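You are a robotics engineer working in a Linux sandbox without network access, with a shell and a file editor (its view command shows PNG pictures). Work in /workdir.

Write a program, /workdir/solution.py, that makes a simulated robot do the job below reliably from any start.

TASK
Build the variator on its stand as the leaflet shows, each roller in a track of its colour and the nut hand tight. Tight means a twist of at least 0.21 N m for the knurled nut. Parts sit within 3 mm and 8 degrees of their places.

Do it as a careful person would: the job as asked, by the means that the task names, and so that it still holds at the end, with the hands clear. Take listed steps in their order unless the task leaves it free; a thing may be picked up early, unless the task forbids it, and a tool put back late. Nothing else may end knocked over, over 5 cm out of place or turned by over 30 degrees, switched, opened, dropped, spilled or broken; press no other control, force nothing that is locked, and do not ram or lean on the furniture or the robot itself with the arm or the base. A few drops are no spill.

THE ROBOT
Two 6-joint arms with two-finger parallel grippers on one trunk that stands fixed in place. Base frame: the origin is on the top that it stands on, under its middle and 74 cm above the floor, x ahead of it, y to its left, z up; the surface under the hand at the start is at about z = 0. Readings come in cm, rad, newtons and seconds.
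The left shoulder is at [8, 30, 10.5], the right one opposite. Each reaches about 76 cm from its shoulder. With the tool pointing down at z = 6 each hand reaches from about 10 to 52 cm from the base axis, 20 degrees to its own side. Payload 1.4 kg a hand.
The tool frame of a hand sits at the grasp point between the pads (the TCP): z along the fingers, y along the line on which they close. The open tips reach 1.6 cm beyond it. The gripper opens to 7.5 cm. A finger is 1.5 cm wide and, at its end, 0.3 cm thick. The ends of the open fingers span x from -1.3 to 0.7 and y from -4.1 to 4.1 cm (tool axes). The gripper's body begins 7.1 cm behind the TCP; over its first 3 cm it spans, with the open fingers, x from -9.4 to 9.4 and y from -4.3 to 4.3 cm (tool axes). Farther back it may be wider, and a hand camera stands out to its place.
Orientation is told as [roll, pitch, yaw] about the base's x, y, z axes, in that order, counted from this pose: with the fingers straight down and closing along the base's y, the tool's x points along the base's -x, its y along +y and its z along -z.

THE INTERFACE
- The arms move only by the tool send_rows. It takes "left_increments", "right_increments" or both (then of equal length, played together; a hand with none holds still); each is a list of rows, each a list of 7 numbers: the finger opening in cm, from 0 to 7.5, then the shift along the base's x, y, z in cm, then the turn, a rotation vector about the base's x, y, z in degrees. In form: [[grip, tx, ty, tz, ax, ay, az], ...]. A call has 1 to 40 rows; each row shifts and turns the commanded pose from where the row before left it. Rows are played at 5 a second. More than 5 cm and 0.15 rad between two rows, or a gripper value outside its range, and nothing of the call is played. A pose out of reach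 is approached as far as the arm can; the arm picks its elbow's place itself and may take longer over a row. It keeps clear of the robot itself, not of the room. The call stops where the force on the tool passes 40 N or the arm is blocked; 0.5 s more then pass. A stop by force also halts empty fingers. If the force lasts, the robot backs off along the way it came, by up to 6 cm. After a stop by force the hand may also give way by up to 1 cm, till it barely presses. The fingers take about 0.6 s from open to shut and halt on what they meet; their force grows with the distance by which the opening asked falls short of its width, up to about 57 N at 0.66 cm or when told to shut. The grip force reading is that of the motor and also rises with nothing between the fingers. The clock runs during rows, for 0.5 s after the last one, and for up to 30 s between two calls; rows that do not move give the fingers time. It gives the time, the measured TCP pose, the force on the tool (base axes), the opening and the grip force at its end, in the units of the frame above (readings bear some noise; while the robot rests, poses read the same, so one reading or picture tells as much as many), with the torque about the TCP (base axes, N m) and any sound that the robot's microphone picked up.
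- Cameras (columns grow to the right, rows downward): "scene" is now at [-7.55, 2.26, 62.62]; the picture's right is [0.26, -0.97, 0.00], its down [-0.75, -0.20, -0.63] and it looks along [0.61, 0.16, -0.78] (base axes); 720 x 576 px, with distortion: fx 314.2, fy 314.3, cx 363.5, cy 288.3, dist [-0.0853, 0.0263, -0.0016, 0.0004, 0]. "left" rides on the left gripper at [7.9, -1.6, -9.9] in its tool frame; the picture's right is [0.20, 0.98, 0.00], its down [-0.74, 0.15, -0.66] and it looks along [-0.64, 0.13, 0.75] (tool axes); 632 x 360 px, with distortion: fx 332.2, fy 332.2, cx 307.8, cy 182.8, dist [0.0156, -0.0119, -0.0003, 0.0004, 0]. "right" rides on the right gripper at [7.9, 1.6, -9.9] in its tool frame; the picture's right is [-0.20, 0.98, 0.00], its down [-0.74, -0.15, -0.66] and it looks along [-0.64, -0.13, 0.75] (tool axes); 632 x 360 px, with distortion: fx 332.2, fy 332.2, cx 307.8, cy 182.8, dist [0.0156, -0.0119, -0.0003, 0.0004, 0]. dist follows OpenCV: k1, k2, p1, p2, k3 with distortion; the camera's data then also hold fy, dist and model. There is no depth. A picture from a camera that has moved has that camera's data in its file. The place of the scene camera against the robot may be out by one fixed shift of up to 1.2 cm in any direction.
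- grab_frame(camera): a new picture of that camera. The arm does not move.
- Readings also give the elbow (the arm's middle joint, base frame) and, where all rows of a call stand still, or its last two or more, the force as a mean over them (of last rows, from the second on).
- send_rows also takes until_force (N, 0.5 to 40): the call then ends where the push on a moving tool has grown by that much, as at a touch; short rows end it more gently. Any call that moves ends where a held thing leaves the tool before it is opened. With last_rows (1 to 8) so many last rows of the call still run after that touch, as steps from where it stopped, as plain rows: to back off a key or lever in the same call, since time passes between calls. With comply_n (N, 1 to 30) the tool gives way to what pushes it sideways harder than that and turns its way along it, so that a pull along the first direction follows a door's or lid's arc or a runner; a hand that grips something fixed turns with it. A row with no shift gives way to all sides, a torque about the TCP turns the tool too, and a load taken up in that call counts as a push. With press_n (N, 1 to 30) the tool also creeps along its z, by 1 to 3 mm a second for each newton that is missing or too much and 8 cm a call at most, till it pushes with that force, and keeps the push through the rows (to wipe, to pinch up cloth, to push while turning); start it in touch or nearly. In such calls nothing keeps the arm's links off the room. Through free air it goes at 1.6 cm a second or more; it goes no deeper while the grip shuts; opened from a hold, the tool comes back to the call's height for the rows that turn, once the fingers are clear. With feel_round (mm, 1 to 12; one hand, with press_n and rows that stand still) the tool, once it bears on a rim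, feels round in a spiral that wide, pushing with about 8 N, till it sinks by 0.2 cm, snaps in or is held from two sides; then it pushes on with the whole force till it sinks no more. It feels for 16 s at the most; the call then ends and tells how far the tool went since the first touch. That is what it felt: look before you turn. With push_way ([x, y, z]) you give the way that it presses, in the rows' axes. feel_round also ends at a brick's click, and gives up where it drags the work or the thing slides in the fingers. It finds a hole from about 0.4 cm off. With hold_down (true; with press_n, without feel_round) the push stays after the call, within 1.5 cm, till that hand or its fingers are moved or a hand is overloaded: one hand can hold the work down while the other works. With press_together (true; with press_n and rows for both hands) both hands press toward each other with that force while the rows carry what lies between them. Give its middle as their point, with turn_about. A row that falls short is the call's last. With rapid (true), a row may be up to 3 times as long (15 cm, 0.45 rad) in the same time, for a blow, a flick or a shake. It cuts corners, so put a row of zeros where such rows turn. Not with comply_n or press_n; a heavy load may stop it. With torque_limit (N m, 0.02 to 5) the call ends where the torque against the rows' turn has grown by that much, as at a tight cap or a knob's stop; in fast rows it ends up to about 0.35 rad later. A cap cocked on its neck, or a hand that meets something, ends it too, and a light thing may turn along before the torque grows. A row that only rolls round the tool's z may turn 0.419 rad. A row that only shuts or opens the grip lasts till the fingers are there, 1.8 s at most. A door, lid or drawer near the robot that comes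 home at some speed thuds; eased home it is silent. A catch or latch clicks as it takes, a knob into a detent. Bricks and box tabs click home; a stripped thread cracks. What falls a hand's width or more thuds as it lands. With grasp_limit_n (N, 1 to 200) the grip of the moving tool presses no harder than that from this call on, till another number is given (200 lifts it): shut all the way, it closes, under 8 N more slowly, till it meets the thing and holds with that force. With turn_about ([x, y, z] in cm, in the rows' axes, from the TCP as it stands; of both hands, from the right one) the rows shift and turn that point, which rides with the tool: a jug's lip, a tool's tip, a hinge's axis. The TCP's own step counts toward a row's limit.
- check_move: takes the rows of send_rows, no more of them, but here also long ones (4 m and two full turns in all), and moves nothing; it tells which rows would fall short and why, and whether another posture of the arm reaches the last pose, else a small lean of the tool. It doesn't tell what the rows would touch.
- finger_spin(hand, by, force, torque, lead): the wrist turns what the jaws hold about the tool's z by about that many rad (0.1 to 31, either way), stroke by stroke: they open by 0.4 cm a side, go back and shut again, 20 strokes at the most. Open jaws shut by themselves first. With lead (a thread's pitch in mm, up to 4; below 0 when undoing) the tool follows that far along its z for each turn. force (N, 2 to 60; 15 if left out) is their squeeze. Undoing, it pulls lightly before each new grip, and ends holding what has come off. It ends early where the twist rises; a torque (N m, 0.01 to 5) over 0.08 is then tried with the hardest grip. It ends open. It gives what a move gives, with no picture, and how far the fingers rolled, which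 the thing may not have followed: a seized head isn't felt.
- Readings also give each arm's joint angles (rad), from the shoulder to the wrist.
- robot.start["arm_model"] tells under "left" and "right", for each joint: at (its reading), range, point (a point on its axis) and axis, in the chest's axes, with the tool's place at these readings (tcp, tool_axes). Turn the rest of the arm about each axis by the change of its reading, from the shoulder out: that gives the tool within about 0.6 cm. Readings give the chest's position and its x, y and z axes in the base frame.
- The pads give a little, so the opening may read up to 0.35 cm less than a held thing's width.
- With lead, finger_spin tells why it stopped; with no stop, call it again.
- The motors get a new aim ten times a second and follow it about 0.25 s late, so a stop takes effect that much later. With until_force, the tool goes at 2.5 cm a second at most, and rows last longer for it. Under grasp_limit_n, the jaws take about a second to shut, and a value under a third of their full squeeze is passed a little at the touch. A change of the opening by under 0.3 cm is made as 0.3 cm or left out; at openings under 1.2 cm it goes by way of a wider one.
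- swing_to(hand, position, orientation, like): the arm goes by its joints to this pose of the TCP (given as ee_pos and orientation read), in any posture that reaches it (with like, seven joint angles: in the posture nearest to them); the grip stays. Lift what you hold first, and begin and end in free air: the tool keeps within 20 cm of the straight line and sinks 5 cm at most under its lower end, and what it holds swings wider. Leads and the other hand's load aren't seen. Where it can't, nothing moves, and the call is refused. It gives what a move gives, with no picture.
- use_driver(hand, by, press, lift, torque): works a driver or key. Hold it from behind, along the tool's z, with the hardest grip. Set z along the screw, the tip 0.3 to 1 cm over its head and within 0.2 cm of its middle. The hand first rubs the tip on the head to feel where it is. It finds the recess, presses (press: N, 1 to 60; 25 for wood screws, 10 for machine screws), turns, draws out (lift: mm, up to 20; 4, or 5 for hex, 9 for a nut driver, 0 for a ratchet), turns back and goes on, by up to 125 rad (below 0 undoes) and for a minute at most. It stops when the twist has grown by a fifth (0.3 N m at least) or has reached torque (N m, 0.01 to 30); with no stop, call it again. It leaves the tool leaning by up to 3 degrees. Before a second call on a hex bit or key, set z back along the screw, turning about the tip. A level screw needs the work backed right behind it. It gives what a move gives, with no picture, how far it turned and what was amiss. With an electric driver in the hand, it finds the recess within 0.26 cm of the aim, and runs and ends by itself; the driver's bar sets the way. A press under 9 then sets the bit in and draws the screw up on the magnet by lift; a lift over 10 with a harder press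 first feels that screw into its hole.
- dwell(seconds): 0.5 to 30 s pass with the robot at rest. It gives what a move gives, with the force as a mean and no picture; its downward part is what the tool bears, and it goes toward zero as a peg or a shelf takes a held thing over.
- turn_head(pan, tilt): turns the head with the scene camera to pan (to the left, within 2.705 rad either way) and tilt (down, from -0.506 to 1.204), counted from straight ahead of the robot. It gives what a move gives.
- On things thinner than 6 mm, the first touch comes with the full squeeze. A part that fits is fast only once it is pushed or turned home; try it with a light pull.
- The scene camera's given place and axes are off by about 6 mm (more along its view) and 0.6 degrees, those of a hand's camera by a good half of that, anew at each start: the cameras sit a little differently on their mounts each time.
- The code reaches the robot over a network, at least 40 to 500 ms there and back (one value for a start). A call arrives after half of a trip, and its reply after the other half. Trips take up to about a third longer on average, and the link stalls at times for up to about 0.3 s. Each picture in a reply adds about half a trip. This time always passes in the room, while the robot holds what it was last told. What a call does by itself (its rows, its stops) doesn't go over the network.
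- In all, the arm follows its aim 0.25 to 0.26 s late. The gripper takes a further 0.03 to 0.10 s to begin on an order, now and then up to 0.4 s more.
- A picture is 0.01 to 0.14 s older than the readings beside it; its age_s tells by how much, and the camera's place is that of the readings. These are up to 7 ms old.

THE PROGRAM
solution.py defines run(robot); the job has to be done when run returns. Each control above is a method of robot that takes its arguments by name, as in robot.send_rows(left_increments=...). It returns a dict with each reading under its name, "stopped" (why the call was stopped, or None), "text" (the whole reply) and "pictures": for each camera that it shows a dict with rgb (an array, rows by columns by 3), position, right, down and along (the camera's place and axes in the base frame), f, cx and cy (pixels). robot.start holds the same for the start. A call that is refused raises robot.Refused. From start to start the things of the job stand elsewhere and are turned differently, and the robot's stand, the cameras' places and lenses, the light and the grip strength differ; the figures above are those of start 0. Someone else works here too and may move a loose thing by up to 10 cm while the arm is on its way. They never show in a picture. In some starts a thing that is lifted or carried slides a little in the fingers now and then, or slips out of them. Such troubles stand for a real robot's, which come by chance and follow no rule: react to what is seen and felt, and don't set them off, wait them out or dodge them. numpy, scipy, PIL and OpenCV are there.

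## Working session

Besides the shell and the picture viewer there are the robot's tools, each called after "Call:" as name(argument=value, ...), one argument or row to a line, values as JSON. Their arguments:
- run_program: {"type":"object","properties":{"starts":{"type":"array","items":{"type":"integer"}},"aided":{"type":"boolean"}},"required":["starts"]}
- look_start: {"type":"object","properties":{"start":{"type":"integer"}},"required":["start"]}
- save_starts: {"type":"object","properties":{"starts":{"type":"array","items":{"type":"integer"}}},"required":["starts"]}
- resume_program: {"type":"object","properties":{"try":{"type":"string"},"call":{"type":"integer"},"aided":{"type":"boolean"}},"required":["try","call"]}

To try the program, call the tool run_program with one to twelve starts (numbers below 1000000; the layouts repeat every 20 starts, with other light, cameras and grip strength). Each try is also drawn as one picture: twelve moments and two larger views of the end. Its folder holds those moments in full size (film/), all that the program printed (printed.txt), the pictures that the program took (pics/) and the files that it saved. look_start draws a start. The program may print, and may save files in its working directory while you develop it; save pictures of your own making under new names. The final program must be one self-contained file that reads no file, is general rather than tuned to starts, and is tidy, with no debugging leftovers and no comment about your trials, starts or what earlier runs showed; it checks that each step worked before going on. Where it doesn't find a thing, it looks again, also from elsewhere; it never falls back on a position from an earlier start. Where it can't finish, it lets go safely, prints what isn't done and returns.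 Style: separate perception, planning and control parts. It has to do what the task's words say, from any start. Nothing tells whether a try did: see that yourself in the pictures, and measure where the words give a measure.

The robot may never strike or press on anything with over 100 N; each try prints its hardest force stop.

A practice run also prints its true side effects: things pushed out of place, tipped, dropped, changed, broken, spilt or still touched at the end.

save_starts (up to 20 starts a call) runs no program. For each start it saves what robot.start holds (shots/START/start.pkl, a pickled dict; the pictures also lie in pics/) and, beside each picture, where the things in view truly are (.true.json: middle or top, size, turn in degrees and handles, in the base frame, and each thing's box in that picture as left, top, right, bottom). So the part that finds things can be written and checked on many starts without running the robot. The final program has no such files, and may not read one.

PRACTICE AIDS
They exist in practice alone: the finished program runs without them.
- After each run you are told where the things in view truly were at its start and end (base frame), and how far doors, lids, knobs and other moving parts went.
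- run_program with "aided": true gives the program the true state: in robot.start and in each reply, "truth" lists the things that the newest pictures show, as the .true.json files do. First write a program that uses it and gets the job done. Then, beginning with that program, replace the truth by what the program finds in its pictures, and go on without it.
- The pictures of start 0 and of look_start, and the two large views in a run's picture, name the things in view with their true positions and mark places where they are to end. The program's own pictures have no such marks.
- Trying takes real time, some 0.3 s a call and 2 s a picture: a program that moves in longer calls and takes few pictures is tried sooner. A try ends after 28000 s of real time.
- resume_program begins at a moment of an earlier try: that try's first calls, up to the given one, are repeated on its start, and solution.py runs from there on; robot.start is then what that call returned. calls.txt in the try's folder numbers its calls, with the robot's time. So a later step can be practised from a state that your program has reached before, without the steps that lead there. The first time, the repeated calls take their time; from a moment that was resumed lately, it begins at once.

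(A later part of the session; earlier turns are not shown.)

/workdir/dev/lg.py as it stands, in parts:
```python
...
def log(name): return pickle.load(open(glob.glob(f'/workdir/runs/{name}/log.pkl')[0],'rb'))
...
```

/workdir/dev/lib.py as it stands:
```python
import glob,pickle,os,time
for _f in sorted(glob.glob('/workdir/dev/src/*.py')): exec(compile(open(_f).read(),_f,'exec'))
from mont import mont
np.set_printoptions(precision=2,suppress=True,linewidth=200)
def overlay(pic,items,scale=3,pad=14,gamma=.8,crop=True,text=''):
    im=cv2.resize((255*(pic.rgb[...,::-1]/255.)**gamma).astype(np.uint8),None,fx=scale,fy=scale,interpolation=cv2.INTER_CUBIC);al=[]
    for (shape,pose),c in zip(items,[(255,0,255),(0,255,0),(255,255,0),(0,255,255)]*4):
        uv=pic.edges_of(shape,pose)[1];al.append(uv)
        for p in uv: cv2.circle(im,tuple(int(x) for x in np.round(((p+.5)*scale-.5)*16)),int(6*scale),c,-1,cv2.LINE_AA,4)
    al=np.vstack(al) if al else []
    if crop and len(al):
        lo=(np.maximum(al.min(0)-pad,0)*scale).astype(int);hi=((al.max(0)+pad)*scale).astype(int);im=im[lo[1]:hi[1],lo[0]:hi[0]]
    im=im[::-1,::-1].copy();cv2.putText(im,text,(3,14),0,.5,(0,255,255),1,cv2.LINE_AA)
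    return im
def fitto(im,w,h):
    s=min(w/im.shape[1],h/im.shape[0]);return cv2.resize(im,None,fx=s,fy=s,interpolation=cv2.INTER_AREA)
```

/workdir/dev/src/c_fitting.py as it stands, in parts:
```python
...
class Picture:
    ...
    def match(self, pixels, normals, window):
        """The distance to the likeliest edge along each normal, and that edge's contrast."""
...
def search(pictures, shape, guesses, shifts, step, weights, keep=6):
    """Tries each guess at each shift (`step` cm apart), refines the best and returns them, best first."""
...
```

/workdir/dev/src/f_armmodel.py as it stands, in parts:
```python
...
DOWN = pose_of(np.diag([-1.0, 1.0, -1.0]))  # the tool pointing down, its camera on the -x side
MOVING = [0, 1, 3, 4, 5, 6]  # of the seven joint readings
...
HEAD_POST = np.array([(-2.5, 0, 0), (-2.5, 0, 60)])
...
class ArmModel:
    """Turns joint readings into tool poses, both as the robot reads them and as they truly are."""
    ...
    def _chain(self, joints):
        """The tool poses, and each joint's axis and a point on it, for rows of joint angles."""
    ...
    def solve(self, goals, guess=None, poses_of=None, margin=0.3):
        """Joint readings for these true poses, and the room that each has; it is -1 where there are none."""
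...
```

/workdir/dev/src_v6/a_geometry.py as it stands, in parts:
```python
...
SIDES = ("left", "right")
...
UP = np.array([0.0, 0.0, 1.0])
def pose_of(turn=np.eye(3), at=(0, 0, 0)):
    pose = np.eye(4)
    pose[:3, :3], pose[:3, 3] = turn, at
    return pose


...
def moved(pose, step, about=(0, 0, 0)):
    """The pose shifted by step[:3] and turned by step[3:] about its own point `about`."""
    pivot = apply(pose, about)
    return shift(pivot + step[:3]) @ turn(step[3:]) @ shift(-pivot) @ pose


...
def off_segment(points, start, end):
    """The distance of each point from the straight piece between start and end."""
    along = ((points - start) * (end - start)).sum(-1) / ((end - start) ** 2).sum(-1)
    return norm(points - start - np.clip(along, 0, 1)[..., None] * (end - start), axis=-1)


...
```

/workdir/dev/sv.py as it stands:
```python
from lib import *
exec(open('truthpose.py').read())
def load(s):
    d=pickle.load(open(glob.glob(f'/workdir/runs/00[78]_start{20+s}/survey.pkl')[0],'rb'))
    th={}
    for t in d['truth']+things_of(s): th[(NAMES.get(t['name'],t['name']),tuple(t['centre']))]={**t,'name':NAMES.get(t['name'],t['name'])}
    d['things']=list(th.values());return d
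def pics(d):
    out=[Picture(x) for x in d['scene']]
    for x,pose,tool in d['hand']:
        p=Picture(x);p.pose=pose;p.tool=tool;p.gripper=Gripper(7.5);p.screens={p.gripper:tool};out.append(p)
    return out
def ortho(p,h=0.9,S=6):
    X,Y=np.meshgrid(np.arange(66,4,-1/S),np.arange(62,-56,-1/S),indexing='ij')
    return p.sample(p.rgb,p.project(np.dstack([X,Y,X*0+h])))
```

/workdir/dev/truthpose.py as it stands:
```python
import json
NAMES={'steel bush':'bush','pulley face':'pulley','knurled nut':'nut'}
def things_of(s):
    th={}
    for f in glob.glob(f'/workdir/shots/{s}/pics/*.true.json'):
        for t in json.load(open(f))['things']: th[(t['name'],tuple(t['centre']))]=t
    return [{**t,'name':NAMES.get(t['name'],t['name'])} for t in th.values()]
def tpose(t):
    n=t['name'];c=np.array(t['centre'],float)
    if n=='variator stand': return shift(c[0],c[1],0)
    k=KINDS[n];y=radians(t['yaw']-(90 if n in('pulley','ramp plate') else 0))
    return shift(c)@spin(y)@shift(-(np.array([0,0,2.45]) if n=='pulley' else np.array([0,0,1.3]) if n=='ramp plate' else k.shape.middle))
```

```bash
cd /workdir/dev; cat src/c_fitting.py src/d_sighting.py src/e_survey.py
```

```text
# ======================================================================================
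# Perception: fitting a shape to the edges in pictures
# ======================================================================================

WAYS = 8  # edge directions that the coarse search tells apart


class Picture:
    """An undistorted picture with its camera's pose and what stands in the way of the view."""

    def __init__(self, data):
        self.focal = np.array([data["f"], data.get("fy", data["f"])], float)
        self.centre = np.array([data["cx"], data["cy"]], float)
        lens = np.array([[self.focal[0], 0, self.centre[0]], [0, self.focal[1], self.centre[1]], [0, 0, 1]])
        self.rgb = cv2.undistort(np.ascontiguousarray(data["rgb"]), lens, np.array(data.get("dist", [0] * 5), float))
        axes = Rotation.from_matrix(np.c_[data["right"], data["down"], data["along"]]).as_matrix()
        self.pose = pose_of(axes, data["position"])
        self.screens = {}  # the poses of the shapes that may hide a part
        log = np.log(cv2.GaussianBlur(self.rgb.astype(np.float32), (0, 0), 0.6) + 20)
        red, green, blue = cv2.split(log)
        channels = cv2.merge([log.mean(2), 2 * (red - green), 0.75 * (red + green) - 1.5 * blue])
        self.slopes = [cv2.Scharr(channels, -1, *way, scale=1 / 32) for way in ((1, 0), (0, 1))]
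        self.colours = self._colours()

    def _colours(self):
        """The tint and lightness of each pixel, balanced on the green mat."""
        red, green, blue = cv2.split(np.log(cv2.GaussianBlur(self.rgb.astype(np.float32), (0, 0), 0.6) + 8))
        colours = cv2.merge([red - green, (red + green) / 2 - blue, (red + green + blue) / 3])
        mat = colours[(colours[..., 0] < -0.05) & (np.abs(colours[..., 1]) < 0.3) & (colours[..., 2] > 3.3)]
        mat = mat[mat[:, 0] < np.percentile(colours[..., 0], 2) + 0.13]
        if len(mat) < 1500:
            return colours - np.float32([0, 0, np.percentile(colours[..., 2], 70) - 0.4])
        return colours - np.float32(np.median(mat, 0) - [*MAT.tint, 0])

    def project(self, points):
        local = apply(inv(self.pose), points)
        return local[..., :2] / np.maximum(local[..., 2:], 0.1) * self.focal + self.centre

    def shows(self, pixels, border=3):
        size = np.array(self.rgb.shape[1::-1])
        return ((pixels >= border) & (pixels < size - 1 - border)).all(-1)

    def on_level(self, pixels, height):
        """Where the rays through the pixels meet the level plane at this height."""
        flat = (np.asarray(pixels) - self.centre) / self.focal
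        rays = np.concatenate([flat, np.ones_like(flat[..., :1])], -1) @ self.pose[:3, :3].T
        return self.pose[:3, 3] + rays * (height - self.pose[2, 3]) / np.minimum(rays[..., 2:], -1e-3)

    def sample(self, image, pixels):
        pixels = np.asarray(pixels, np.float32)
        return cv2.remap(image, pixels[..., 0], pixels[..., 1], cv2.INTER_LINEAR)

    @staticmethod
    def _contrast(slopes, normals):
        across = ((slopes[0] * normals[..., :1] + slopes[1] * normals[..., 1:]) ** 2).sum(-1)
        strength = np.sqrt(across) * (across / ((slopes[0] ** 2 + slopes[1] ** 2).sum(-1) + 1e-9)) ** 2
        return strength / (strength + 0.04)

    def contrast(self, pixels, normals):
        """From 0 to 1: how clear an edge with this normal is at these pixels."""
        return self._contrast([self.sample(s, pixels) for s in self.slopes], normals)

    def contrast_maps(self, slack):
        """For each edge direction, the best contrast within `slack` pixels, less what is usual there."""
        disc = cv2.getStructuringElement(cv2.MORPH_ELLIPSE, (2 * slack + 1,) * 2)
        maps = [cv2.dilate(self._contrast(self.slopes, np.float32([np.cos(a), np.sin(a)])), disc)
                for a in angles(WAYS, pi)]
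        return np.array([m - 0.5 * cv2.GaussianBlur(m, (0, 0), 4 * slack + 2) for m in maps])

    def in_sight(self, points, screens=None):
        """The indices of the points that are in the picture and not hidden."""
        keep = np.flatnonzero(self.shows(self.project(points)))
        for screen, place in (self.screens if screens is None else screens).items():
            keep = keep[~screen.hides(apply(inv(place), points[keep]), apply(inv(place), self.pose[:3, 3]))]
        return keep

    def colours_of(self, shape, pose):
        """The colours that lie within the shape's outline, glare apart."""
        points = apply(pose, shape.flesh)
        keep = self.in_sight(points, {screen: place for screen, place in self.screens.items() if screen is not shape})
        columns, rows = self.project(points[keep]).round().astype(int).T
        return self.colours[rows, columns][self.rgb[rows, columns].max(1, initial=0) < 250]

    def edges_of(self, shape, pose):
        """The shape's edge points that are in sight, with their pixels and normals."""
        edges = shape.outline(apply(inv(pose), self.pose[:3, 3]))
        points = apply(pose, edges[:, :3])
        pixels = self.project(points)
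        ways = self.project(apply(pose, edges[:, :3] + 0.01 * edges[:, 3:])) - pixels
        keep = self.in_sight(points, {} if isinstance(shape, Gripper) else {**self.screens, shape: pose})
        normals = np.c_[-ways[:, 1], ways[:, 0]] / (norm(ways, axis=1)[:, None] + 1e-12)
        return points[keep], pixels[keep], normals[keep]

    def match(self, pixels, normals, window):
        """The distance to the likeliest edge along each normal, and that edge's contrast."""
        offsets = np.arange(-window, window + 0.01, 0.2)
        profile = self.contrast(pixels[:, None] + offsets[:, None] * normals[:, None], normals[:, None])
        peaks = np.zeros_like(profile)
        peaks[:, 1:-1] = (profile[:, 1:-1] >= profile[:, :-2]) & (profile[:, 1:-1] > profile[:, 2:])
        best = (profile * peaks * np.exp(-(offsets / window) ** 2)).argmax(1)
        return offsets[best], (profile * peaks)[np.arange(len(best)), best]

    def evidence(self, pixels, normals):
        """From 0 to 1: how well each edge point is borne out."""
        distance, contrast = self.match(pixels, normals, 2)
        return contrast * np.exp(-(distance / 1.3) ** 2)


@dataclass
class Fit:
    pose: np.ndarray
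    score: float


def spread(across, height, tilt, yaw, axes=np.eye(3)):
    """Weights for a step away from an expected pose, given how far it may be off (cm, degrees)."""
    return spread_by_axis([across, across, height], [tilt, tilt, yaw], axes)


def spread_by_axis(shifts, turns, axes):
    root = np.diag(1 / np.r_[shifts, radians(turns)]) @ np.kron(np.eye(2), axes.T)
    return root.T @ root


def support(pictures, shape, pose):
    """From 0 to 1: how well the pictures bear out the shape at this pose."""
    total, count = 0.0, 8
    for picture in pictures:
        _, pixels, normals = picture.edges_of(shape, pose)
        if len(pixels):
            total, count = total + picture.evidence(pixels, normals).sum(), count + len(pixels)
    return total / count * (colour_match(pictures, shape, pose) if isinstance(shape, Shape) else 1)


def weakest_support(picture, shape, pose):
    """The support in the direction in which it is least, with edges that fall together counted once."""
    _, pixels, normals = picture.edges_of(shape, pose)
    if len(pixels) < 8:
        return 0.0
    apart = pixels[:, None] - pixels
    across = (apart * normals[:, None]).sum(-1)
    weights = 1 / (np.exp(-(norm(apart, axis=2) / 4) ** 2 - (across / 2.5) ** 2) * (normals @ normals.T) ** 2).sum(1)
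    weighted = normals.T * weights / weights.mean()
    shares = np.linalg.solve(weighted @ normals + 2 * np.eye(2), weighted * picture.evidence(pixels, normals) @ normals)
    return np.linalg.eigvals(shares).real.min() * colour_match([picture], shape, pose)


def colour_match(pictures, shape, pose):
    """From 0.3 to 1: how far the pictures have the shape's colour within its outline."""
    colours = np.vstack([picture.colours_of(shape, pose) for picture in pictures])
    return min(1.0, 0.3 + 1.4 * (shape.colour.likeness(colours, shade=0.6).sum() + 1) / (len(colours) + 2))


def refine(pictures, shape, pose, weights, expected=None, windows=(4, 3, 2, 2)):
    """Moves the shape till its edges lie on those of the pictures; `weights` tie it to `expected`."""
    expected = pose if expected is None else expected
    middle = shape.middle
    for window in windows:
        rows = []
        for picture in pictures:
            points, pixels, normals = picture.edges_of(shape, pose)
            if len(points):
                local = apply(inv(picture.pose), points)
                slope = normals * picture.focal / local[:, 2:]
                slope = np.c_[slope, -(slope * local[:, :2]).sum(1) / local[:, 2]] @ picture.pose[:3, :3].T
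                rows.append(np.c_[slope, np.cross(points - apply(pose, middle), slope),
                                  np.c_[picture.match(pixels, normals, window)]])
        if not rows:
            return Fit(pose, 0.0)
        rows = np.vstack(rows)
        jacobian, distance, contrast = rows[:, :6], rows[:, 6], rows[:, 7]
        pull, step = weights @ step_between(pose, expected, middle), np.zeros(6)
        for _ in range(5):
            trust = contrast / (1 + ((distance - jacobian @ step) * 4 / window) ** 2)
            step = np.linalg.solve(jacobian.T * trust @ jacobian + weights, jacobian.T @ (trust * distance) + pull)
        pose = moved(pose, step, middle)
    return Fit(pose, support(pictures, shape, pose))


def search(pictures, shape, guesses, shifts, step, weights, keep=6):
    """Tries each guess at each shift (`step` cm apart), refines the best and returns them, best first."""
    picture = pictures[-1]
    scale = picture.focal[0] / norm(guesses[0][:3, 3] - picture.pose[:3, 3])
    slack = max(1, round(0.5 * step * scale))
    maps = picture.contrast_maps(slack)
    maps[:, [0, -1]] = maps[:, :, [0, -1]] = 0
    last = np.array(picture.rgb.shape[1::-1]) - 1
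    focal, centre = np.float32(picture.focal), np.float32(picture.centre + 0.5)
    local_shifts = np.float32(shifts @ picture.pose[:3, :3])
    found = []
    for guess in guesses:
        points, _, normals = picture.edges_of(shape, guess)
        if len(points) < 8:
            continue
        every = len(points) // 160 + 1
        local = np.float32(apply(inv(picture.pose), points[::every])) + local_shifts[:, None]
        u, v = (np.clip(local[..., k] / local[..., 2] * focal[k] + centre[k], 0, last[k]).astype(np.int32)
                for k in (0, 1))
        way = np.round(heading(normals[::every].T) / pi * WAYS).astype(int) % WAYS
        scores = maps[way, v, u].sum(1) / (len(way) + 8)
        found.append(Fit(shift(shifts[scores.argmax()]) @ guess, scores.max()))
    found.sort(key=lambda fit: -fit.score)
    windows = (2 * slack + 2, slack + 2, 3, 2, 2)
    fits = [refine(pictures, shape, fit.pose, weights, windows=windows) for fit in found[:keep]]
    return sorted(fits, key=lambda fit: -fit.score) or [Fit(guesses[0], 0.0)]


# ======================================================================================
# Perception: what the hand cameras show
# ======================================================================================

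def sight_fingers(pictures, mount):
    """The camera's true pose in the tool frame, from the outlines of the fingers."""
    for picture in pictures:
        picture.pose = mount
    shifts = np.vstack([grid(1.0, 0.1, mount[:3, :2].T) + depth * mount[:3, 2] for depth in np.arange(-1.5, 1.6, 0.3)])
    fit = search(pictures, pictures[-1].gripper, [np.eye(4)], shifts, 0.1, spread(0.4, 0.4, 0.2, 0.2))[0]
    return inv(fit.pose) @ mount


def sight_stand(picture, expected, reach):
    """The bare stand in one picture, whose own pose may be off by up to `reach`."""
    guesses = [expected @ t for t in LEVEL + tilted([4], 6)]
    shifts = np.vstack([grid(reach, reach / 8) + height * UP for height in np.linspace(-reach, reach, 5) * 0.7])
    return search([picture], STAND, guesses, shifts, reach / 8, spread(3, 3, 6, 1), keep=4)[0]


def sight_again(picture, shape, expected, weights, reach=0.5, yaws=(0,)):
    """A thing that should be within `reach` of where it was seen before."""
    step = max(0.1, reach / 30)
    found = search([picture], shape, [expected @ spin(a) for a in yaws], grid(reach, step), step, weights, keep=2)[0]
    return max(found, refine([picture], shape, expected, weights), key=lambda fit: fit.score)


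def sight_assembly(picture, assembly, stand, reach, yaws=(0,)):
    """The assembly, which stands level on the mat near `stand`."""
    level = shift(*stand[:2, 3], 0) @ spin(heading(stand[:3, 0]))
    return sight_again(picture, assembly, level, spread(0.4, 0.2, 0.4, 3), reach, yaws)


def upright(kind, pose):
    """Of the poses that look the same, the one with z most nearly up."""
    if kind.shape in ROLLERS:
        return pose @ turn(0, np.arctan2(pose[2, 0], pose[2, 2]), 0)
    if kind.shape is BUSH and pose[2, 2] < 0:
        return pose @ shift(BUSH.middle) @ turn(pi, 0, 0) @ shift(-BUSH.middle)
    return pose


def judged(picture, shape, fit):
    """A slide's straight edges would fit the borders of any label, so it is judged more strictly."""
    return Fit(fit.pose, weakest_support(picture, shape, fit.pose)) if shape is SLIDE else fit


def sight_loose(picture, kind, place, reach, ray=None):
    """Fits, the best first, of a part that lies anyhow with its middle near `place`, or near `ray` through there."""
    shape = kind.shape
    ways = kind.attitudes + (COCKED if shape in ROLLERS and place[2] > 3.5 else [])
    guesses = [shift(place) @ attitude @ shift(-shape.middle) for attitude in ways]
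    step = 0.3 if shape.radius > 3 else 0.15
    shifts = grid(reach, step)
    if ray is not None:
        shifts = np.vstack([shifts + depth * ray for depth in np.arange(-2.4, 2.5, 0.4)])
    fits = search([picture], shape, guesses, shifts, step, spread(1.5, 0.8, 6, 15), keep=24 if shape is SLIDE else 10)
    return sorted((judged(picture, shape, fit) for fit in fits), key=lambda fit: -fit.score)


def sight_twice(first, second, kind, fits):
    """The part of which `first` gave these fits: where the two lines of sight meet, lying as suits both pictures."""
    shape, pictures = kind.shape, (first, second)
    place = apply(fits[0].pose, shape.middle)
    others = sight_loose(second, kind, place, 0.6, unit(place - first.pose[:3, 3]))
    places = [place, apply(others[0].pose, shape.middle)]
    turns = [pose_of(fit.pose[:3, :3]) @ shift(-shape.middle) for fit in fits[:3] + others[:3]]
    pairs = [[judged(picture, shape, sight_again(picture, shape, shift(at) @ turned, spread(0.4, 0.4, 3, 4), 0.4))
              for picture, at in zip(pictures, places)] for turned in turns]
    pair = max(pairs, key=lambda pair: pair[0].score + pair[1].score)
    places = [apply(fit.pose, shape.middle) for fit in pair]
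    rays = [unit(at - picture.pose[:3, 3]) for picture, at in zip(pictures, places)]
    trusts = [np.eye(3) - 0.93 * np.outer(ray, ray) for ray in rays]
    place = np.linalg.solve(sum(trusts), sum(trust @ at for trust, at in zip(trusts, places)))
    half = step_between(pair[0].pose, pair[1].pose, shape.middle)[3:] / 2
    pose = upright(kind, moved(pair[0].pose, np.r_[place - places[0], half], shape.middle))
    flat = levelled(pose, shape.middle)
    if norm(step_between(pose, flat)[3:]) * shape.radius < 0.13:
        pose = flat
    apart = abs(unit(np.cross(*rays)) @ (places[1] - places[0]))
    return Fit(pose, np.sqrt(pair[0].score * pair[1].score) * (apart < 0.9))


def sight_under(picture, shape, expected):
    """The part under the hand. One picture tells its height badly, so that is changed only on good evidence."""
    level, *others = (sight_again(picture, shape, shift(0, 0, height) @ expected, spread(0.4, 0.12, 1.5, 4), reach)
                      for height, reach in ((0, 0.8), (0, 1.5), (-0.45, 1.5), (0.45, 1.5)))
    other = max(others, key=lambda fit: fit.score)
    return other if other.score > level.score + 0.1 else level


def sight_held(picture, shape, grip):
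    """The pose in the tool frame of the part between the fingers; it may have slid or swung.

    A part that is partly behind the shaft cannot be placed, and is taken to be where it was.
    """
    tool = picture.tool
    expected, axes = tool @ grip, tool[:3, :3]
    points = apply(expected, shape.flesh)
    if len(picture.in_sight(points)) < 0.93 * len(picture.in_sight(points, {picture.gripper: tool})):
        return grip
    weights = spread_by_axis([0.2, 0.03, 0.15], [0.7, 5, 1], axes)
    stayed = refine([picture], shape, expected, weights)
    pads = apply(inv(grip), FINGERTIP - [0, 0, 0.4])
    swings = [0] if shape in ROLLERS else radians(range(-32, 33, 8))
    guesses = [moved(expected, np.r_[0, 0, 0, swing * axes[:, 1]], pads) for swing in swings]
    slid = search([picture], shape, guesses, grid(1.0, 0.1, axes.T[[0, 2]]), 0.1, weights, keep=4)[0]
    fit = slid if slid.score > 1.2 * stayed.score + 0.02 else stayed
    note('    held fits', stayed.score, slid.score, step_between(grip, inv(tool) @ stayed.pose, shape.middle) * DEG, step_between(grip, inv(tool) @ slid.pose, shape.middle) * DEG)  # DEBUG
    return inv(tool) @ fit.pose


def centred(held, planned, middle):
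    """Where a part that lay at `held` in the tool frame ends up once the fingers have shut on it."""
    step = step_between(planned, held, middle)
    return moved(planned, step * [1, 0, 1, 0, 1, 0], middle)


# ======================================================================================
# Perception: the table from afar
# ======================================================================================

BOARD_TOP = 0.9
BENCH = 56  # the things of this job lie no farther than this to either side of the stand
ARMS_SHADOW = (16, 27)  # nearer than this x and beyond this y, the scene picture shows the parked arms
FEET = 9  # and nearer than this x their feet


@dataclass(eq=False)
class Lead:
    """A patch in a picture that may be a loose part; `place` would be its middle."""
    kind: Kind
    place: np.ndarray

    @property
    def cloud(self):
        return self.kind.shape.cloud[::3] - self.kind.shape.middle + self.place


def disc(radius):
    return cv2.getStructuringElement(cv2.MORPH_ELLIPSE, (2 * round(radius * TopView.SCALE) + 1,) * 2)


def ring(radius):
    return disc(radius) - cv2.erode(disc(radius), None, borderValue=0)


def mean_over(image, mask):
    return cv2.filter2D(image, -1, mask / mask.sum())


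class TopView:
    """A picture laid flat on a level plane, as if taken from straight above."""

    SCALE = 5  # pixels to the cm

    def __init__(self, picture, ground=BOARD_TOP, uprights=None):
        """The scene picture shows the `uprights` itself; for one from a hand they are given."""
        x, y = np.mgrid[1:62:1 / self.SCALE, -62:66:1 / self.SCALE]
        self.picture, self.ground = picture, ground
        self.points = np.dstack([x, y, 0 * x + ground])
        self.pixels = picture.project(self.points)
        self.seen = picture.shows(self.pixels)
        self.colours = picture.sample(picture.colours, self.pixels)
        self.uprights = self._uprights() if uprights is None else uprights
        robot = (x < FEET) | (x < ARMS_SHADOW[0]) & (np.abs(y) > ARMS_SHADOW[1])
        self.ignored = (self.uprights > 0) | robot & (uprights is None)

    def likeness(self, colour):
        return np.float32(colour.likeness(self.colours) * self.seen)

    def _uprights(self):
        """The leaflets and walls: large pale regions that reach the back of the table, and all behind them."""
        x, y = self.points[..., 0], self.points[..., 1]
        pale = (self.likeness(WHITE) > 0.3) | (self.likeness(STEEL) > 0.3) & (y < -45)
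        pale = cv2.morphologyEx(np.uint8(pale & (x > 22)), cv2.MORPH_OPEN, disc(0.8))
        count, labels, stats, _ = cv2.connectedComponentsWithStats(pale)
        reach = stats[:, cv2.CC_STAT_TOP] + stats[:, cv2.CC_STAT_HEIGHT]
        large = stats[:, cv2.CC_STAT_AREA] > 30 * self.SCALE ** 2
        chosen = large & (reach > 0.9 * len(pale)) & (np.arange(count) > 0)
        return np.maximum.accumulate(np.uint8(chosen[labels]))

    def wall(self):
        """The y of the wall on the right, or of this view's rim if it shows none."""
        x, y = self.points[:, 0, 0], self.points[0, :, 1]
        return np.median(np.where((self.uprights[(x > 24) & (x < 40)] > 0) & (y < -40), y, y.min()).max(1))

    def fences(self):
        """Points on the leaflets and walls, which rise from the rims of their regions and lean back."""
        rim = self.points[cv2.dilate(self.uprights, disc(0.2)) > self.uprights][::6]
        return np.vstack([rim + [0.2 * z - 0.3, 0, z] for z in np.arange(0, 26, 2.0)])

    def patches(self, colour, radius, height, count):
        """The places, at this height, of the round patches of this colour, the clearest first."""
        likeness = self.likeness(colour)
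        inside = mean_over(likeness, disc(radius))
        if radius < 2:
            around = ring(2 * radius + 0.2)
            strength = inside - 0.4 * cv2.dilate(inside, around) - 1.2 * mean_over(inside, around)
        else:
            strength = inside - mean_over(likeness, ring(1.4 * radius))
        strength[self.ignored | (strength < cv2.dilate(strength, disc(max(radius, 1.2))))] = 0
        peaks = np.argwhere(strength > 0.05)
        peaks = peaks[np.argsort(-strength[tuple(peaks.T)])][:count]
        return [self.picture.on_level(self.pixels[i, j], height) for i, j in peaks]

    def stand(self):
        """The stand's pose, or None."""
        fits = [search([self.picture], STAND, [shift(*place[:2], 0)], grid(3, 0.25), 0.25,
                       spread(3, 0.01, 0.01, 1))[0] for place in self.patches(SLATE, 7.2, 2.0, 3)]
        best = max(fits, key=lambda fit: fit.score, default=Fit(None, 0.0))
        return shift(*best.pose[:2, 3], 0) if best.score > 0.25 else None

    def leads(self, kind, stand):
        """Where parts of this kind may lie, the likeliest first."""
        shape = kind.shape
        radius = 0.92 * norm(shape.cloud[:, :2], axis=1).max() if shape.radius > 1.5 else 0.9
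        found = self.patches(shape.colour, radius, self.ground + shape.half_height, 30)
        return [Lead(kind, place) for place in found
                if abs(place[1] - stand[1, 3]) < BENCH and len(self.picture.in_sight(place[None]))]

    def free_spots(self, radius):
        """Places with plain mat or plain board for `radius` all round them."""
        light = cv2.GaussianBlur(self.colours[..., 2], (0, 0), 1)
        plain = cv2.morphologyEx(light, cv2.MORPH_GRADIENT, disc(0.4)) < 0.22
        plain &= ~self.ignored
        spots = []
        for colour, height in ((MAT, 0.0), (WOOD, BOARD_TOP)):
            free = cv2.erode(np.uint8(plain & (self.likeness(colour) > 0.3)), disc(radius)) > 0
            spots += [np.r_[point[:2], height] for point in self.points[::10, ::10][free[::10, ::10]]]
        return spots
```

```bash
cd /workdir/dev; cp -r src src_v7; cat u6.py; cat lg.py; ls /workdir/runs | tail -15; grep -h "SHORT" /workdir/runs/02[0-3]*/notes.txt | cut -c1-260 | head -50
```

```text
from lg import *
import re,collections
L=log('016_start13');m=ArmModel(L[0],'left');out=pickle.load(open('../runs/016_start13/self.pkl','rb'))
S=[];why=collections.Counter()
for i,J,w,t in out:
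    g=re.search(r'\(row (\d+): (.*?);',t)
    if not g: why['free']+=1;S.append((i,J,None,w));continue
    n=int(g[1]);why[(i<340,i<440,g[2][:28],n>4)]+=1
    if n>4 and ('body' in g[2] or 'other arm' in g[2]): S.append((i,J[:n-4],J[n-4],w))
if __name__=='__main__':
    print(why);print(m.points,m.zero)
    for i,F,B,w in [s for s in S if s[2] is not None and s[0]<340][:34]:
        P=m.read_poses(B)[0];q=apply(P,[[0,0,1.55],[7.9,-1.6,-9.9],[0,0,-9],[0,0,-16]])-m.base
        print(B,w,' r',norm(q[:,:2],axis=1).round(1),'z',q[:,2].round(1),'az %.2f'%heading(q[0]))
from lib import *
exec(open('truthpose.py').read())
def log(name): return pickle.load(open(glob.glob(f'/workdir/runs/{name}/log.pkl')[0],'rb'))
def scenes(L): return [(k,c[2]) for k,c in enumerate(L) if k and c[0]=='grab_frame' and c[1]['camera']=='scene']
def truth(r): return [{**t,'name':NAMES.get(t['name'],t['name'])} for t in r.get('truth',[])]
022_start119
022_start71
022_start77
023_start106
023_start107
023_start108
023_start109
023_start110
023_start111
023_start112
023_start113
023_start114
023_start115
023_start117
023_start137
[444]    SHORT [ 0.69 -1.1   2.42  1.32  1.86 -1.49] ["right hand out of reach, approached as far as the arm can: row 14 (row 14: the arm would meet the robot's body; short by 0.3 cm and 0.087 rad)"]
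[455]    SHORT [ 0.61 -1.11  2.43  1.3   1.8  -1.59] ["right hand out of reach, approached as far as the arm can: row 15 (row 15: the arm would meet the robot's body; short by 0.4 cm and 0.105 rad)"]
[492]    SHORT [0.69 0.14 1.66 1.25 1.56 1.34] ["left hand out of reach, approached as far as the arm can: row 1 (row 1: the arm can't take that pose from this posture; short by 0.0 cm and 0.087 rad)"]
[322]    SHORT [ 0.62 -0.63  2.39  1.37  1.42 -1.9 ] ["left hand out of reach, approached as far as the arm can: row 38 (row 38: the arm would meet the robot's body; short by 0.9 cm and 0.0 rad)"]
[329]    SHORT [ 0.33 -0.62  2.38  1.39  1.68  1.99] ["left hand out of reach, approached as far as the arm can: row 19 (row 19: the arm would meet the robot's body; short by 1.0 cm and 0.0 rad)"]
[424]    SHORT [ 0.83 -1.09  2.39  1.37  1.93 -1.49] ["right hand out of reach, approached as far as the arm can: row 18 (row 18: the arm would meet the robot's body; short by 0.2 cm and 0.087 rad)"]
[435]    SHORT [ 0.7  -1.12  2.41  1.31  1.88 -1.58] ["right hand out of reach, approached as far as the arm can: row 16 (row 16: the arm would meet the robot's body; short by 0.3 cm and 0.087 rad)"]
[482]    SHORT [ 0.67 -1.24  2.5   1.13  1.86 -1.9 ] ["right hand out of reach, approached as far as the arm can: row 30 (row 30: the arm would meet the robot's body; short by 0.6 cm and 0.052 rad)"]
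[302]    SHORT [ 0.62 -0.63  2.39  1.37  1.42 -1.9 ] ["left hand out of reach, approached as far as the arm can: row 37 (row 37: the arm would meet the robot's body; short by 0.5 cm and 0.0 rad)"]
[487]    SHORT [ 0.81 -0.64  2.4   1.33  1.55 -1.91] ["right hand out of reach, approached as far as the arm can: row 22 (row 22: the arm would meet the robot's body; short by 1.6 cm and 0.0 rad)"]
[502]    SHORT [ 1.   -0.67  2.41  1.31  1.7  -1.75] ["right hand out of reach, approached as far as the arm can: row 22 (row 22: the arm would meet the robot's body; short by 0.4 cm and 0.0 rad)"]
[560]    SHORT [ 1.09 -0.67  2.41  1.35  1.79 -1.95] ["right hand out of reach, approached as far as the arm can: row 4 (row 4: the arm would meet the robot's body; short by 1.0 cm and 0.0 rad)"]
[614]    SHORT [ 0.98 -0.67  2.42  1.32  1.7  -2.02] ["right hand out of reach, approached as far as the arm can: row 3 (row 3: the arm would meet the robot's body; short by 0.4 cm and 0.017 rad)"]
[615]    SHORT [ 0.98 -0.67  2.42  1.32  1.7  -2.02] ["right hand out of reach, approached as far as the arm can: row 1 (row 1: the arm would meet the robot's body; short by 0.8 cm and 0.07 rad)"]
[616]    SHORT [ 0.98 -0.67  2.42  1.32  1.7  -2.02] ["right hand out of reach, approached as far as the arm can: row 1 (row 1: the arm would meet the robot's body; short by 0.7 cm and 0.07 rad)"]
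[617]    SHORT [ 0.98 -0.67  2.42  1.32  1.7  -2.02] ["right hand out of reach, approached as far as the arm can: row 1 (row 1: the arm would meet the robot's body; short by 0.8 cm and 0.07 rad)"]
[618]    SHORT [ 0.98 -0.67  2.42  1.32  1.7  -2.02] ["right hand out of reach, approached as far as the arm can: row 1 (row 1: the arm would meet the robot's body; short by 0.7 cm and 0.07 rad)"]
[619]    SHORT [ 0.98 -0.67  2.42  1.32  1.7  -2.02] ["right hand out of reach, approached as far as the arm can: row 1 (row 1: the arm would meet the robot's body; short by 0.7 cm and 0.07 rad)"]
[620]    SHORT [ 0.98 -0.67  2.42  1.32  1.7  -2.02] ["right hand out of reach, approached as far as the arm can: row 1 (row 1: the arm would meet the robot's body; short by 0.8 cm and 0.07 rad)"]
[621]    SHORT [ 0.98 -0.67  2.42  1.32  1.7  -2.02] ["right hand out of reach, approached as far as the arm can: row 1 (row 1: the arm would meet the robot's body; short by 0.7 cm and 0.07 rad)"]
[622]    SHORT [ 0.98 -0.67  2.42  1.32  1.7  -2.02] ["right hand out of reach, approached as far as the arm can: row 1 (row 1: the arm would meet the robot's body; short by 0.8 cm and 0.07 rad)"]
[623]    SHORT [ 0.98 -0.67  2.42  1.32  1.7  -2.02] ["right hand out of reach, approached as far as the arm can: row 1 (row 1: the arm would meet the robot's body; short by 0.8 cm and 0.07 rad)"]
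```

```bash
cd /workdir/dev; ls; cat build.py; cat t8.py; cat calls.py
```

```text
base0.py
build.py
calls.py
dump_held.py
e1.py
e2.py
e3.py
ed.py
f1.py
f2.py
f3.py
f4.py
f5.py
g1.py
g2.py
g3.py
g4.py
harness.py
hd.py
k2.py
k3.py
k4.py
kin1.py
lg.py
lib.py
models0.py
mont.py
p1.py
p2.py
p3.py
p4.py
p5.py
replay.py
src
src_v1
src_v2
src_v3
src_v4
src_v5
src_v6
src_v7
sv.py
t1.py
t2.py
t3.py
t4.py
t5.py
t6.py
t7.py
t8.py
truthpose.py
u1.py
u2.py
u3.py
u4.py
u5.py
u6.py
u7.py
u8.py
u9.py
vis0.py
w1.py
w10.py
w11.py
w12.py
w13.py
w14.py
w15.py
w16.py
w17.py
w18.py
w19.py
w2.py
w20.py
w21.py
w22.py
w23.py
w24.py
w25.py
w26.py
w27.py
w28.py
w3.py
w4.py
w5.py
w6.py
w7.py
w8.py
w9.py
x_fric.py
x_nut.py
x_self.py
x_survey.py
import glob,sys,re,os
src=''.join(open(f).read() for f in sorted(glob.glob('/workdir/dev/src/*.py')))
if sys.argv[1:]==['final']:
    src=''.join(l for l in src.splitlines(True) if not l.rstrip().endswith('# DEBUG'))
else:
    res=(sys.argv[1],int(sys.argv[2])) if len(sys.argv)>2 else None
    if os.environ.get('EXTRA'): src+='\n\n'+open('/workdir/dev/'+os.environ['EXTRA']).read()
    src+=open('/workdir/dev/harness.py').read()+f'\nRESUME = {res!r}\n'
open('/workdir/solution.py','w').write(src);compile(src,'solution.py','exec');print(len(src.splitlines()),'lines')
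from sv import *
import sys
note=lambda *a,**k:None
def chk(m,a,b,op,load,A):
    rows=np.array(route(m,a,b,op,load,A));r=m.room(rows);r9=m.room(rows,-99)
    g=min((r.min()-ROOM)*30+.3,9) if r.min()<r9.min() else 9
    lo=lowest(m.true_poses(rows),op,load)
    return g,r9.min()
for s in eval(sys.argv[1]):
    d=load(s);T=d['things'];S=tpose([t for t in T if t['name']=='variator stand'][0]);v=TopView(Picture(d['scene'][0]));off=v.stand()[:3,3]-S[:3,3]
    st=pickle.load(open(f'../shots/{s}/start.pkl','rb'));M={k:ArmModel(st,k) for k in SIDES};t0=time.time();out=[]
    spots=spread_out([x-off for x in v.free_spots(3.0)],S);rough=np.vstack([POSTS,v.fences()-off])
    P=shift(0,0,3)@spin(heading(S[:3,3]-M['right'].base));pcs=[(STAND,np.eye(4)),(BUSH,P),(PULLEY,P),(PLATE,P@shift(0,0,2.6))]
    for n,seats,rise,k in(('bush',[P@spin(a) for a in angles(12)],6.6,1),('pulley',[P@spin(a) for a in angles(6)],6.6,2),('ramp plate',[P@shift(0,0,2.6)@spin(a) for a in angles(3)],2.6,3),('slide piece',[P@spin(a)@shift(4.15,0,3.6) for a in angles(3)],1.7,4),('nut',[shift(0,0,8.2)@spin(a) for a in angles(12)],1.4,4)):
        A=Surroundings(apply(S,Assembly(pcs[:k]).cloud),rough);kind=KINDS[n];pl=Planner(M,kind,[S@x for x in seats],rise,A)
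        for t in T:
            if t['name']!=n: continue
            p=tpose(t)
            if t['tilt']>30: p=moved(p,np.r_[0,0,0,radians(t['tilt'])*p[:3,0 if s==15 else 1]],kind.shape.middle)
            o=''
            for it in range(4):
                r=pl.direct(p) or pl.staged(p,spots)
                if r is None: o+='NONE';break
                m=M[r.side];place=apply(p,kind.shape.middle)
                V=[viewpoint(m,place,IN_VIEW,A,roll=radians(x)) for x in (-45,45,0,-90,90)];nv=sum(x is not None for x in V)
                J=[PARKED]+[m.solve(x)[0][0] for x in V if x is not None][:2]+[m.solve(shift(0,0,1.8)@p@r.grip)[0][0]]
                C=[chk(m,a,b,7.5 if b is not J[-1] else r.width+1.4,None,A) for a,b in zip(J,J[1:])]
                C.append(chk(m,J[-1],m.solve(shift(0,0,rise if r.seat is not None else 1.8)@r.goal@r.grip)[0][0],r.width,Load(kind,inv(r.grip),r.width),A))
                g,l=np.min(C,0)
                if g<1.5 or l<0.02 or nv<2 or r.seat is None or it: o+=f'[{r.side[0]}{r.cost:.0f} v{nv} g{g:.1f} l{l:.2f}]'
                if r.seat is not None: break
                p=upright(kind,r.goal);p=levelled(p,kind.shape.middle)
            if o: out.append(n[:3]+str(t['centre'][:2])+o)
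    print(s,*out,round(time.time()-t0),flush=True)
from lg import *
import sys
L=log(sys.argv[1]);ims=[]
for k in eval('['+sys.argv[2]+']'):
    n,kw,r=L[k]
    if n=='grab_frame': ims.append(fitto(cv2.putText(Picture(r['pictures'][kw['camera']]).rgb[::(1 if kw['camera']=='scene' else -1),::(1 if kw['camera']=='scene' else -1),::-1].copy(),str(k),(5,20),0,.6,(0,255,255),2),632,360))
    else:
        s=[x for x in SIDES if x+'_increments' in kw][0]
        print(k,s,len(kw[s+'_increments']),'grip',kw[s+'_increments'][-1][0],r[s+'_ee_pos'],r[s+'_joint angles'],r[s+'_grip_width'],r[s+'_ft_force'],(r['stopped'] or '')[:60])
if ims: mont(ims,'../tmp/m.png',int(sys.argv[3]) if len(sys.argv)>3 else 2)
```

```bash
cd /workdir/dev; cat x_self.py; cat harness.py; cat > /tmp/s1.py <<'EOF'
from lg import *
L=log('016_start13');m=ArmModel(L[0],'left')
print(m.points,m.axes,m.zero,m.limits)
def gaps(m,J):
    J=np.atleast_2d(J);poses,_,points=m._chain(J)
    balls = m.balls[:, :3] @ poses[:, :3, :3].transpose(0, 2, 1) + poses[:, None, :3, 3]
    rods = (m.base, m.base + 11 * UP, 5.6), (points[:, 1:2], points[:, 2:3], 4.9), (*HEAD_POST, 4.0)
    return np.array([off_segment(balls, s, e) - r - m.balls[:, 3] for s,e,r in rods])[:,0],poses[0],points[0]
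for J in ([0.62,-0.63,2.39,1.37,1.42,-1.9],[0.33,-0.62,2.38,1.39,1.68,1.99],[0.83,-1.09,2.39,1.37,1.93,-1.49],[0.81,-.64,2.4,1.33,1.55,-1.91],[0.67,-1.24,2.5,1.13,1.86,-1.9],[1,-0.49,2.58,0.89,1.43,-1.07]):
    for side in SIDES:
        mm=ArmModel(L[0],side)
        g,p,pts=gaps(mm,np.array(J));print(side,J,g[:2].round(1).tolist(),(p[:3,3]-mm.base).round(1))
EOF
PYTHONPATH=. python /tmp/s1.py
```

```text
def _run(self):
    cell=self.cell;rng=np.random.default_rng(0);out=[]
    for arm in cell.arms.values(): cell.park(arm)
    arm=cell.arms['left'];m=arm.model
    cell.go(arm,holding(np.array([34,22,14.]),-0.2,0.2))
    C=m.read_poses(arm.command)[0]
    def rows(poses,w):
        return [[w,*s[:3].tolist(),*np.degrees(s[3:]).tolist()] for s in (step_between(a,b) for a,b in zip([C]+poses,poses))]
    for i in range(520):
        z=rng.choice([rng.uniform(.3,4),rng.uniform(4,16)]);lean=radians(rng.uniform(-33,40));yaw=rng.uniform(-1.9,1.9);w=float(rng.choice([2.9,4.5,7.5]))
        if i<340:
            az=rng.uniform(-1.3,.7);tips=[np.r_[m.base[:2]+r*np.array([np.cos(az),np.sin(az)]),z] for r in np.linspace(30,7,36)]
        elif i<440:
            y=rng.uniform(-12,14);tips=[np.array([x,y,z]) for x in np.linspace(26,2,36)]
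        else:
            x=rng.uniform(8,26);tips=[np.array([x,y,z]) for y in np.linspace(-5,-26,36)]
        poses=[holding(t,heading(t-m.base)+yaw,lean) for t in tips]
        J,room=m.solve(poses,None,m.read_poses)
        ok=np.flatnonzero(room>0.03)
        if len(ok)<6: continue
        ok=np.split(ok,np.flatnonzero(np.diff(ok)>1)+1)[0];poses=[poses[k] for k in ok];J=J[ok]
        lead=list(m.read_poses(arm.command+(J[0]-arm.command)*np.array([.25,.5,.75])[:,None]))
        try: r=cell.robot.check_move(left_increments=rows(lead+poses,w))
        except cell.robot.Refused as e: out.append((i,J,w,'REFUSED '+str(e)));continue
        out.append((i,J,w,r['text']))
    pickle.dump(out,open('self.pkl','wb'));print(len(out),out[0][3][:600],out[1][3][:600])
Job.run=_run


# ---------------- development harness
import pickle, os, time, traceback, sys
np.set_printoptions(precision=2, suppress=True, linewidth=220)
DEG = np.array([1, 1, 1, 57.3, 57.3, 57.3])
_LOG = []; _SHOW = []; _NOTES = []


def note(*a, show=None):
    _NOTES.append(' '.join(str(x) for x in [f"[{len(_LOG) - 1}]", *[round(float(x), 2) if isinstance(x, (float, np.floating)) else x for x in a], *([f'#{len(_SHOW)}', 'col %.2f' % colour_match([show[0]], *show[1][0])] if show and isinstance(show[1][0][0], Shape) else [])]))
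    if OFFLINE is True: print(_NOTES[-1])
    if show is not None:
        _SHOW.append((a[0], show[0], dict(show[0].screens), show[1], show[0].pose) if OFFLINE else None)


class Logged:
    def __init__(self, robot, past):
        self._r = robot; self._past = past; self.Refused = getattr(robot, 'Refused', RuntimeError)
        self.start = past[0] if past else robot.start
        _LOG.append(self.start)

    def __getattr__(self, name):
        def call(**kw):
            k = len(_LOG)
            if k < len(self._past):
                n, _, r = self._past[k]
                if n != name: raise EOFError(f'replay differs at {k}: {n} vs {name}')
            elif self._r is None: raise EOFError('end of log')
            else: r = getattr(self._r, name)(**kw)
            _LOG.append((name, kw, r))
            if r.get('stopped'): note('   STOPPED', name, r['stopped'])
            extra = [x for x in r if not x.startswith(('left_', 'right_', 'chest', 'head pan', 'left joints', 'right joints')) and x not in ('stopped', 'text', 'time', 'pictures', 'truth', 'taken') and r[x]]
            if extra: note('   EXTRA', name, {x: r[x] for x in extra})
            if not OFFLINE and name == 'grab_frame': open('notes.txt', 'w').write('\n'.join(_NOTES) + '\n')
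            return r
        return call


_real_run = run
OFFLINE = False


def run(robot):
    past = []
    if RESUME and robot.start.get('time', 1) != 0.0:
        past = pickle.load(open(f'/workdir/runs/{RESUME[0]}/log.pkl', 'rb'))[:RESUME[1] + 1]
    t = time.time(); c = time.process_time()
    try:
        _real_run(Logged(robot, past))
    except Exception:
        traceback.print_exc(file=sys.stdout)
    finally:
        pickle.dump(_LOG, open('log.pkl', 'wb')); open('notes.txt', 'w').write('\n'.join(_NOTES) + '\n')
        print('real', round(time.time() - t), 'cpu', round(time.process_time() - c), 'calls', len(_LOG))Traceback (most recent call last):
  File "/tmp/s1.py", line 1, in <module>
    from lg import *
  File "/workdir/dev/lg.py", line 1, in <module>
    from lib import *
  File "/workdir/dev/lib.py", line 2, in <module>
    for _f in sorted(glob.glob('/workdir/dev/src/*.py')): exec(compile(open(_f).read(),_f,'exec'))
                                                          ~~~~^^^^^^^^^^^^^^^^^^^^^^^^^^^^^^^^^^^^
  File "/workdir/dev/src/a_geometry.py", line 14, in <module>
    import cv2
ModuleNotFoundError: No module named 'cv2'
```

```bash
cd /workdir/dev; echo $PYTHONPATH; cp /tmp/s1.py y1.py; python y1.py
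```

```text
[[ 6.02 30.    6.4 ]
 [ 8.02 29.98 10.49]
 [19.51 29.91 34.26]
 [44.7  29.74 35.51]
 [48.46 29.71 28.01]
 [44.42 29.73 24.58]] [[ 0.    0.   -1.  ]
 [ 0.01  1.    0.  ]
 [ 0.01  1.    0.  ]
 [ 0.01  1.    0.  ]
 [ 1.   -0.01 -0.03]
 [ 0.03  0.    1.  ]] [0.01 0.45 1.31 1.41 1.57 0.01] [[-2.58  1.35]
 [-1.54  2.06]
 [ 0.45  3.05]
 [-1.54  1.54]
 [ 0.03  3.11]
 [-2.06  2.06]]
left [0.62, -0.63, 2.39, 1.37, 1.42, -1.9] [[12.6, 2.7, 10.9, 2.5], [12.2, 1.4, 9.8, 1.8]] [11.8 -6.4  8.7]
right [0.62, -0.63, 2.39, 1.37, 1.42, -1.9] [[12.6, 2.7, 10.9, 2.5], [12.2, 1.4, 9.8, 1.8]] [11.8  6.4  8.7]
left [0.33, -0.62, 2.38, 1.39, 1.68, 1.99] [[15.3, 2.6, 3.2, 10.9], [14.6, 1.3, 2.5, 9.8]] [12.  -6.4  8.9]
right [0.33, -0.62, 2.38, 1.39, 1.68, 1.99] [[15.3, 2.6, 3.2, 10.9], [14.6, 1.3, 2.5, 9.8]] [12.   6.4  8.9]
left [0.83, -1.09, 2.39, 1.37, 1.93, -1.49] [[13.4, 3.6, 11.2, 3.2], [12.9, 3.1, 11.1, 3.6]] [14.1 -0.7 15.8]
right [0.83, -1.09, 2.39, 1.37, 1.93, -1.49] [[13.4, 3.6, 11.2, 3.2], [12.9, 3.1, 11.1, 3.6]] [14.1  0.7 15.8]
left [0.81, -0.64, 2.4, 1.33, 1.55, -1.91] [[13.9, 3.5, 11.5, 3.6], [13.5, 2.2, 10.4, 3.0]] [12.5 -7.6  9. ]
right [0.81, -0.64, 2.4, 1.33, 1.55, -1.91] [[13.9, 3.5, 11.5, 3.6], [13.5, 2.2, 10.4, 3.0]] [12.5  7.6  9. ]
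left [0.67, -1.24, 2.5, 1.13, 1.86, -1.9] [[14.6, 6.4, 12.6, 5.4], [15.2, 5.6, 12.2, 5.5]] [16.9 -2.3 17.1]
right [0.67, -1.24, 2.5, 1.13, 1.86, -1.9] [[14.6, 6.4, 12.6, 5.4], [15.2, 5.6, 12.2, 5.5]] [16.9  2.3 17.1]
left [1, -0.49, 2.58, 0.89, 1.43, -1.07] [[5.6, 6.7, 12.4, 3.4], [5.0, 6.8, 11.2, 2.4]] [  9.7 -12.4   2.4]
right [1, -0.49, 2.58, 0.89, 1.43, -1.07] [[5.6, 6.7, 12.4, 3.4], [5.0, 6.8, 11.2, 2.4]] [ 9.7 12.4  2.4]
```

```bash
cd /workdir/dev; cat > y2.py <<'EOF'
from lg import *
import re,glob
def gaps(m,J):
    J=np.atleast_2d(J);poses,_,points=m._chain(J)
    balls = m.balls[:, :3] @ poses[:, :3, :3].transpose(0, 2, 1) + poses[:, None, :3, 3]
    rods = (m.base, m.base + 11 * UP, 5.6), (points[:, 1:2], points[:, 2:3], 4.9), (*HEAD_POST, 4.0)
    return np.array([off_segment(balls, s, e) - r - m.balls[:, 3] for s,e,r in rods])[:,0],poses[0],points[0]
for f in sorted(glob.glob('/workdir/runs/02[23]*/notes.txt')):
    ks=[int(re.match(r'\[(\d+)',l)[1]) for l in open(f) if 'SHORT' in l and "robot's body" in l][:5]
    if not ks: continue
    L=log(f.split('/')[-2])
    for k in ks:
        n,kw,r=L[k];s=[x for x in SIDES if x+'_increments' in kw][0];m=ArmModel(L[0],s);p=L[k-1][2]
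        P=pose_of(Rotation.from_euler('xyz',p[s+'_orientation']).as_matrix(),p[s+'_ee_pos'])@DOWN;J=np.array(p[s+'_joint angles'])[MOVING]
        row=int(re.search(r'\(row (\d+)',r['text'])[1]);out=[]
        for i,x in enumerate(kw[s+'_increments'][:row+1]):
            P=moved(P,np.r_[x[1:4],radians(x[4:7])]);J=m.solve(P,J,m.read_poses)[0][0];out.append((J,P))
        print(f.split('/')[-2],k,s,'grip',x[0],'row',row,'of',len(kw[s+'_increments']))
        for J,P in out[row-2:row]: print('   ',J,gaps(m,J)[0][:2].min(0).round(1),(P[:3,3]-m.base).round(1))
        print('   got',np.array(r[s+'_joint angles'])[MOVING])
EOF
python y2.py
```

```text
Traceback (most recent call last):
  File "/workdir/dev/y2.py", line 14, in <module>
    P=pose_of(Rotation.from_euler('xyz',p[s+'_orientation']).as_matrix(),p[s+'_ee_pos'])@DOWN;J=np.array(p[s+'_joint angles'])[MOVING]
                                        ~^^^^^^^^^^^^^^^^^^
KeyError: 'left_orientation'
```

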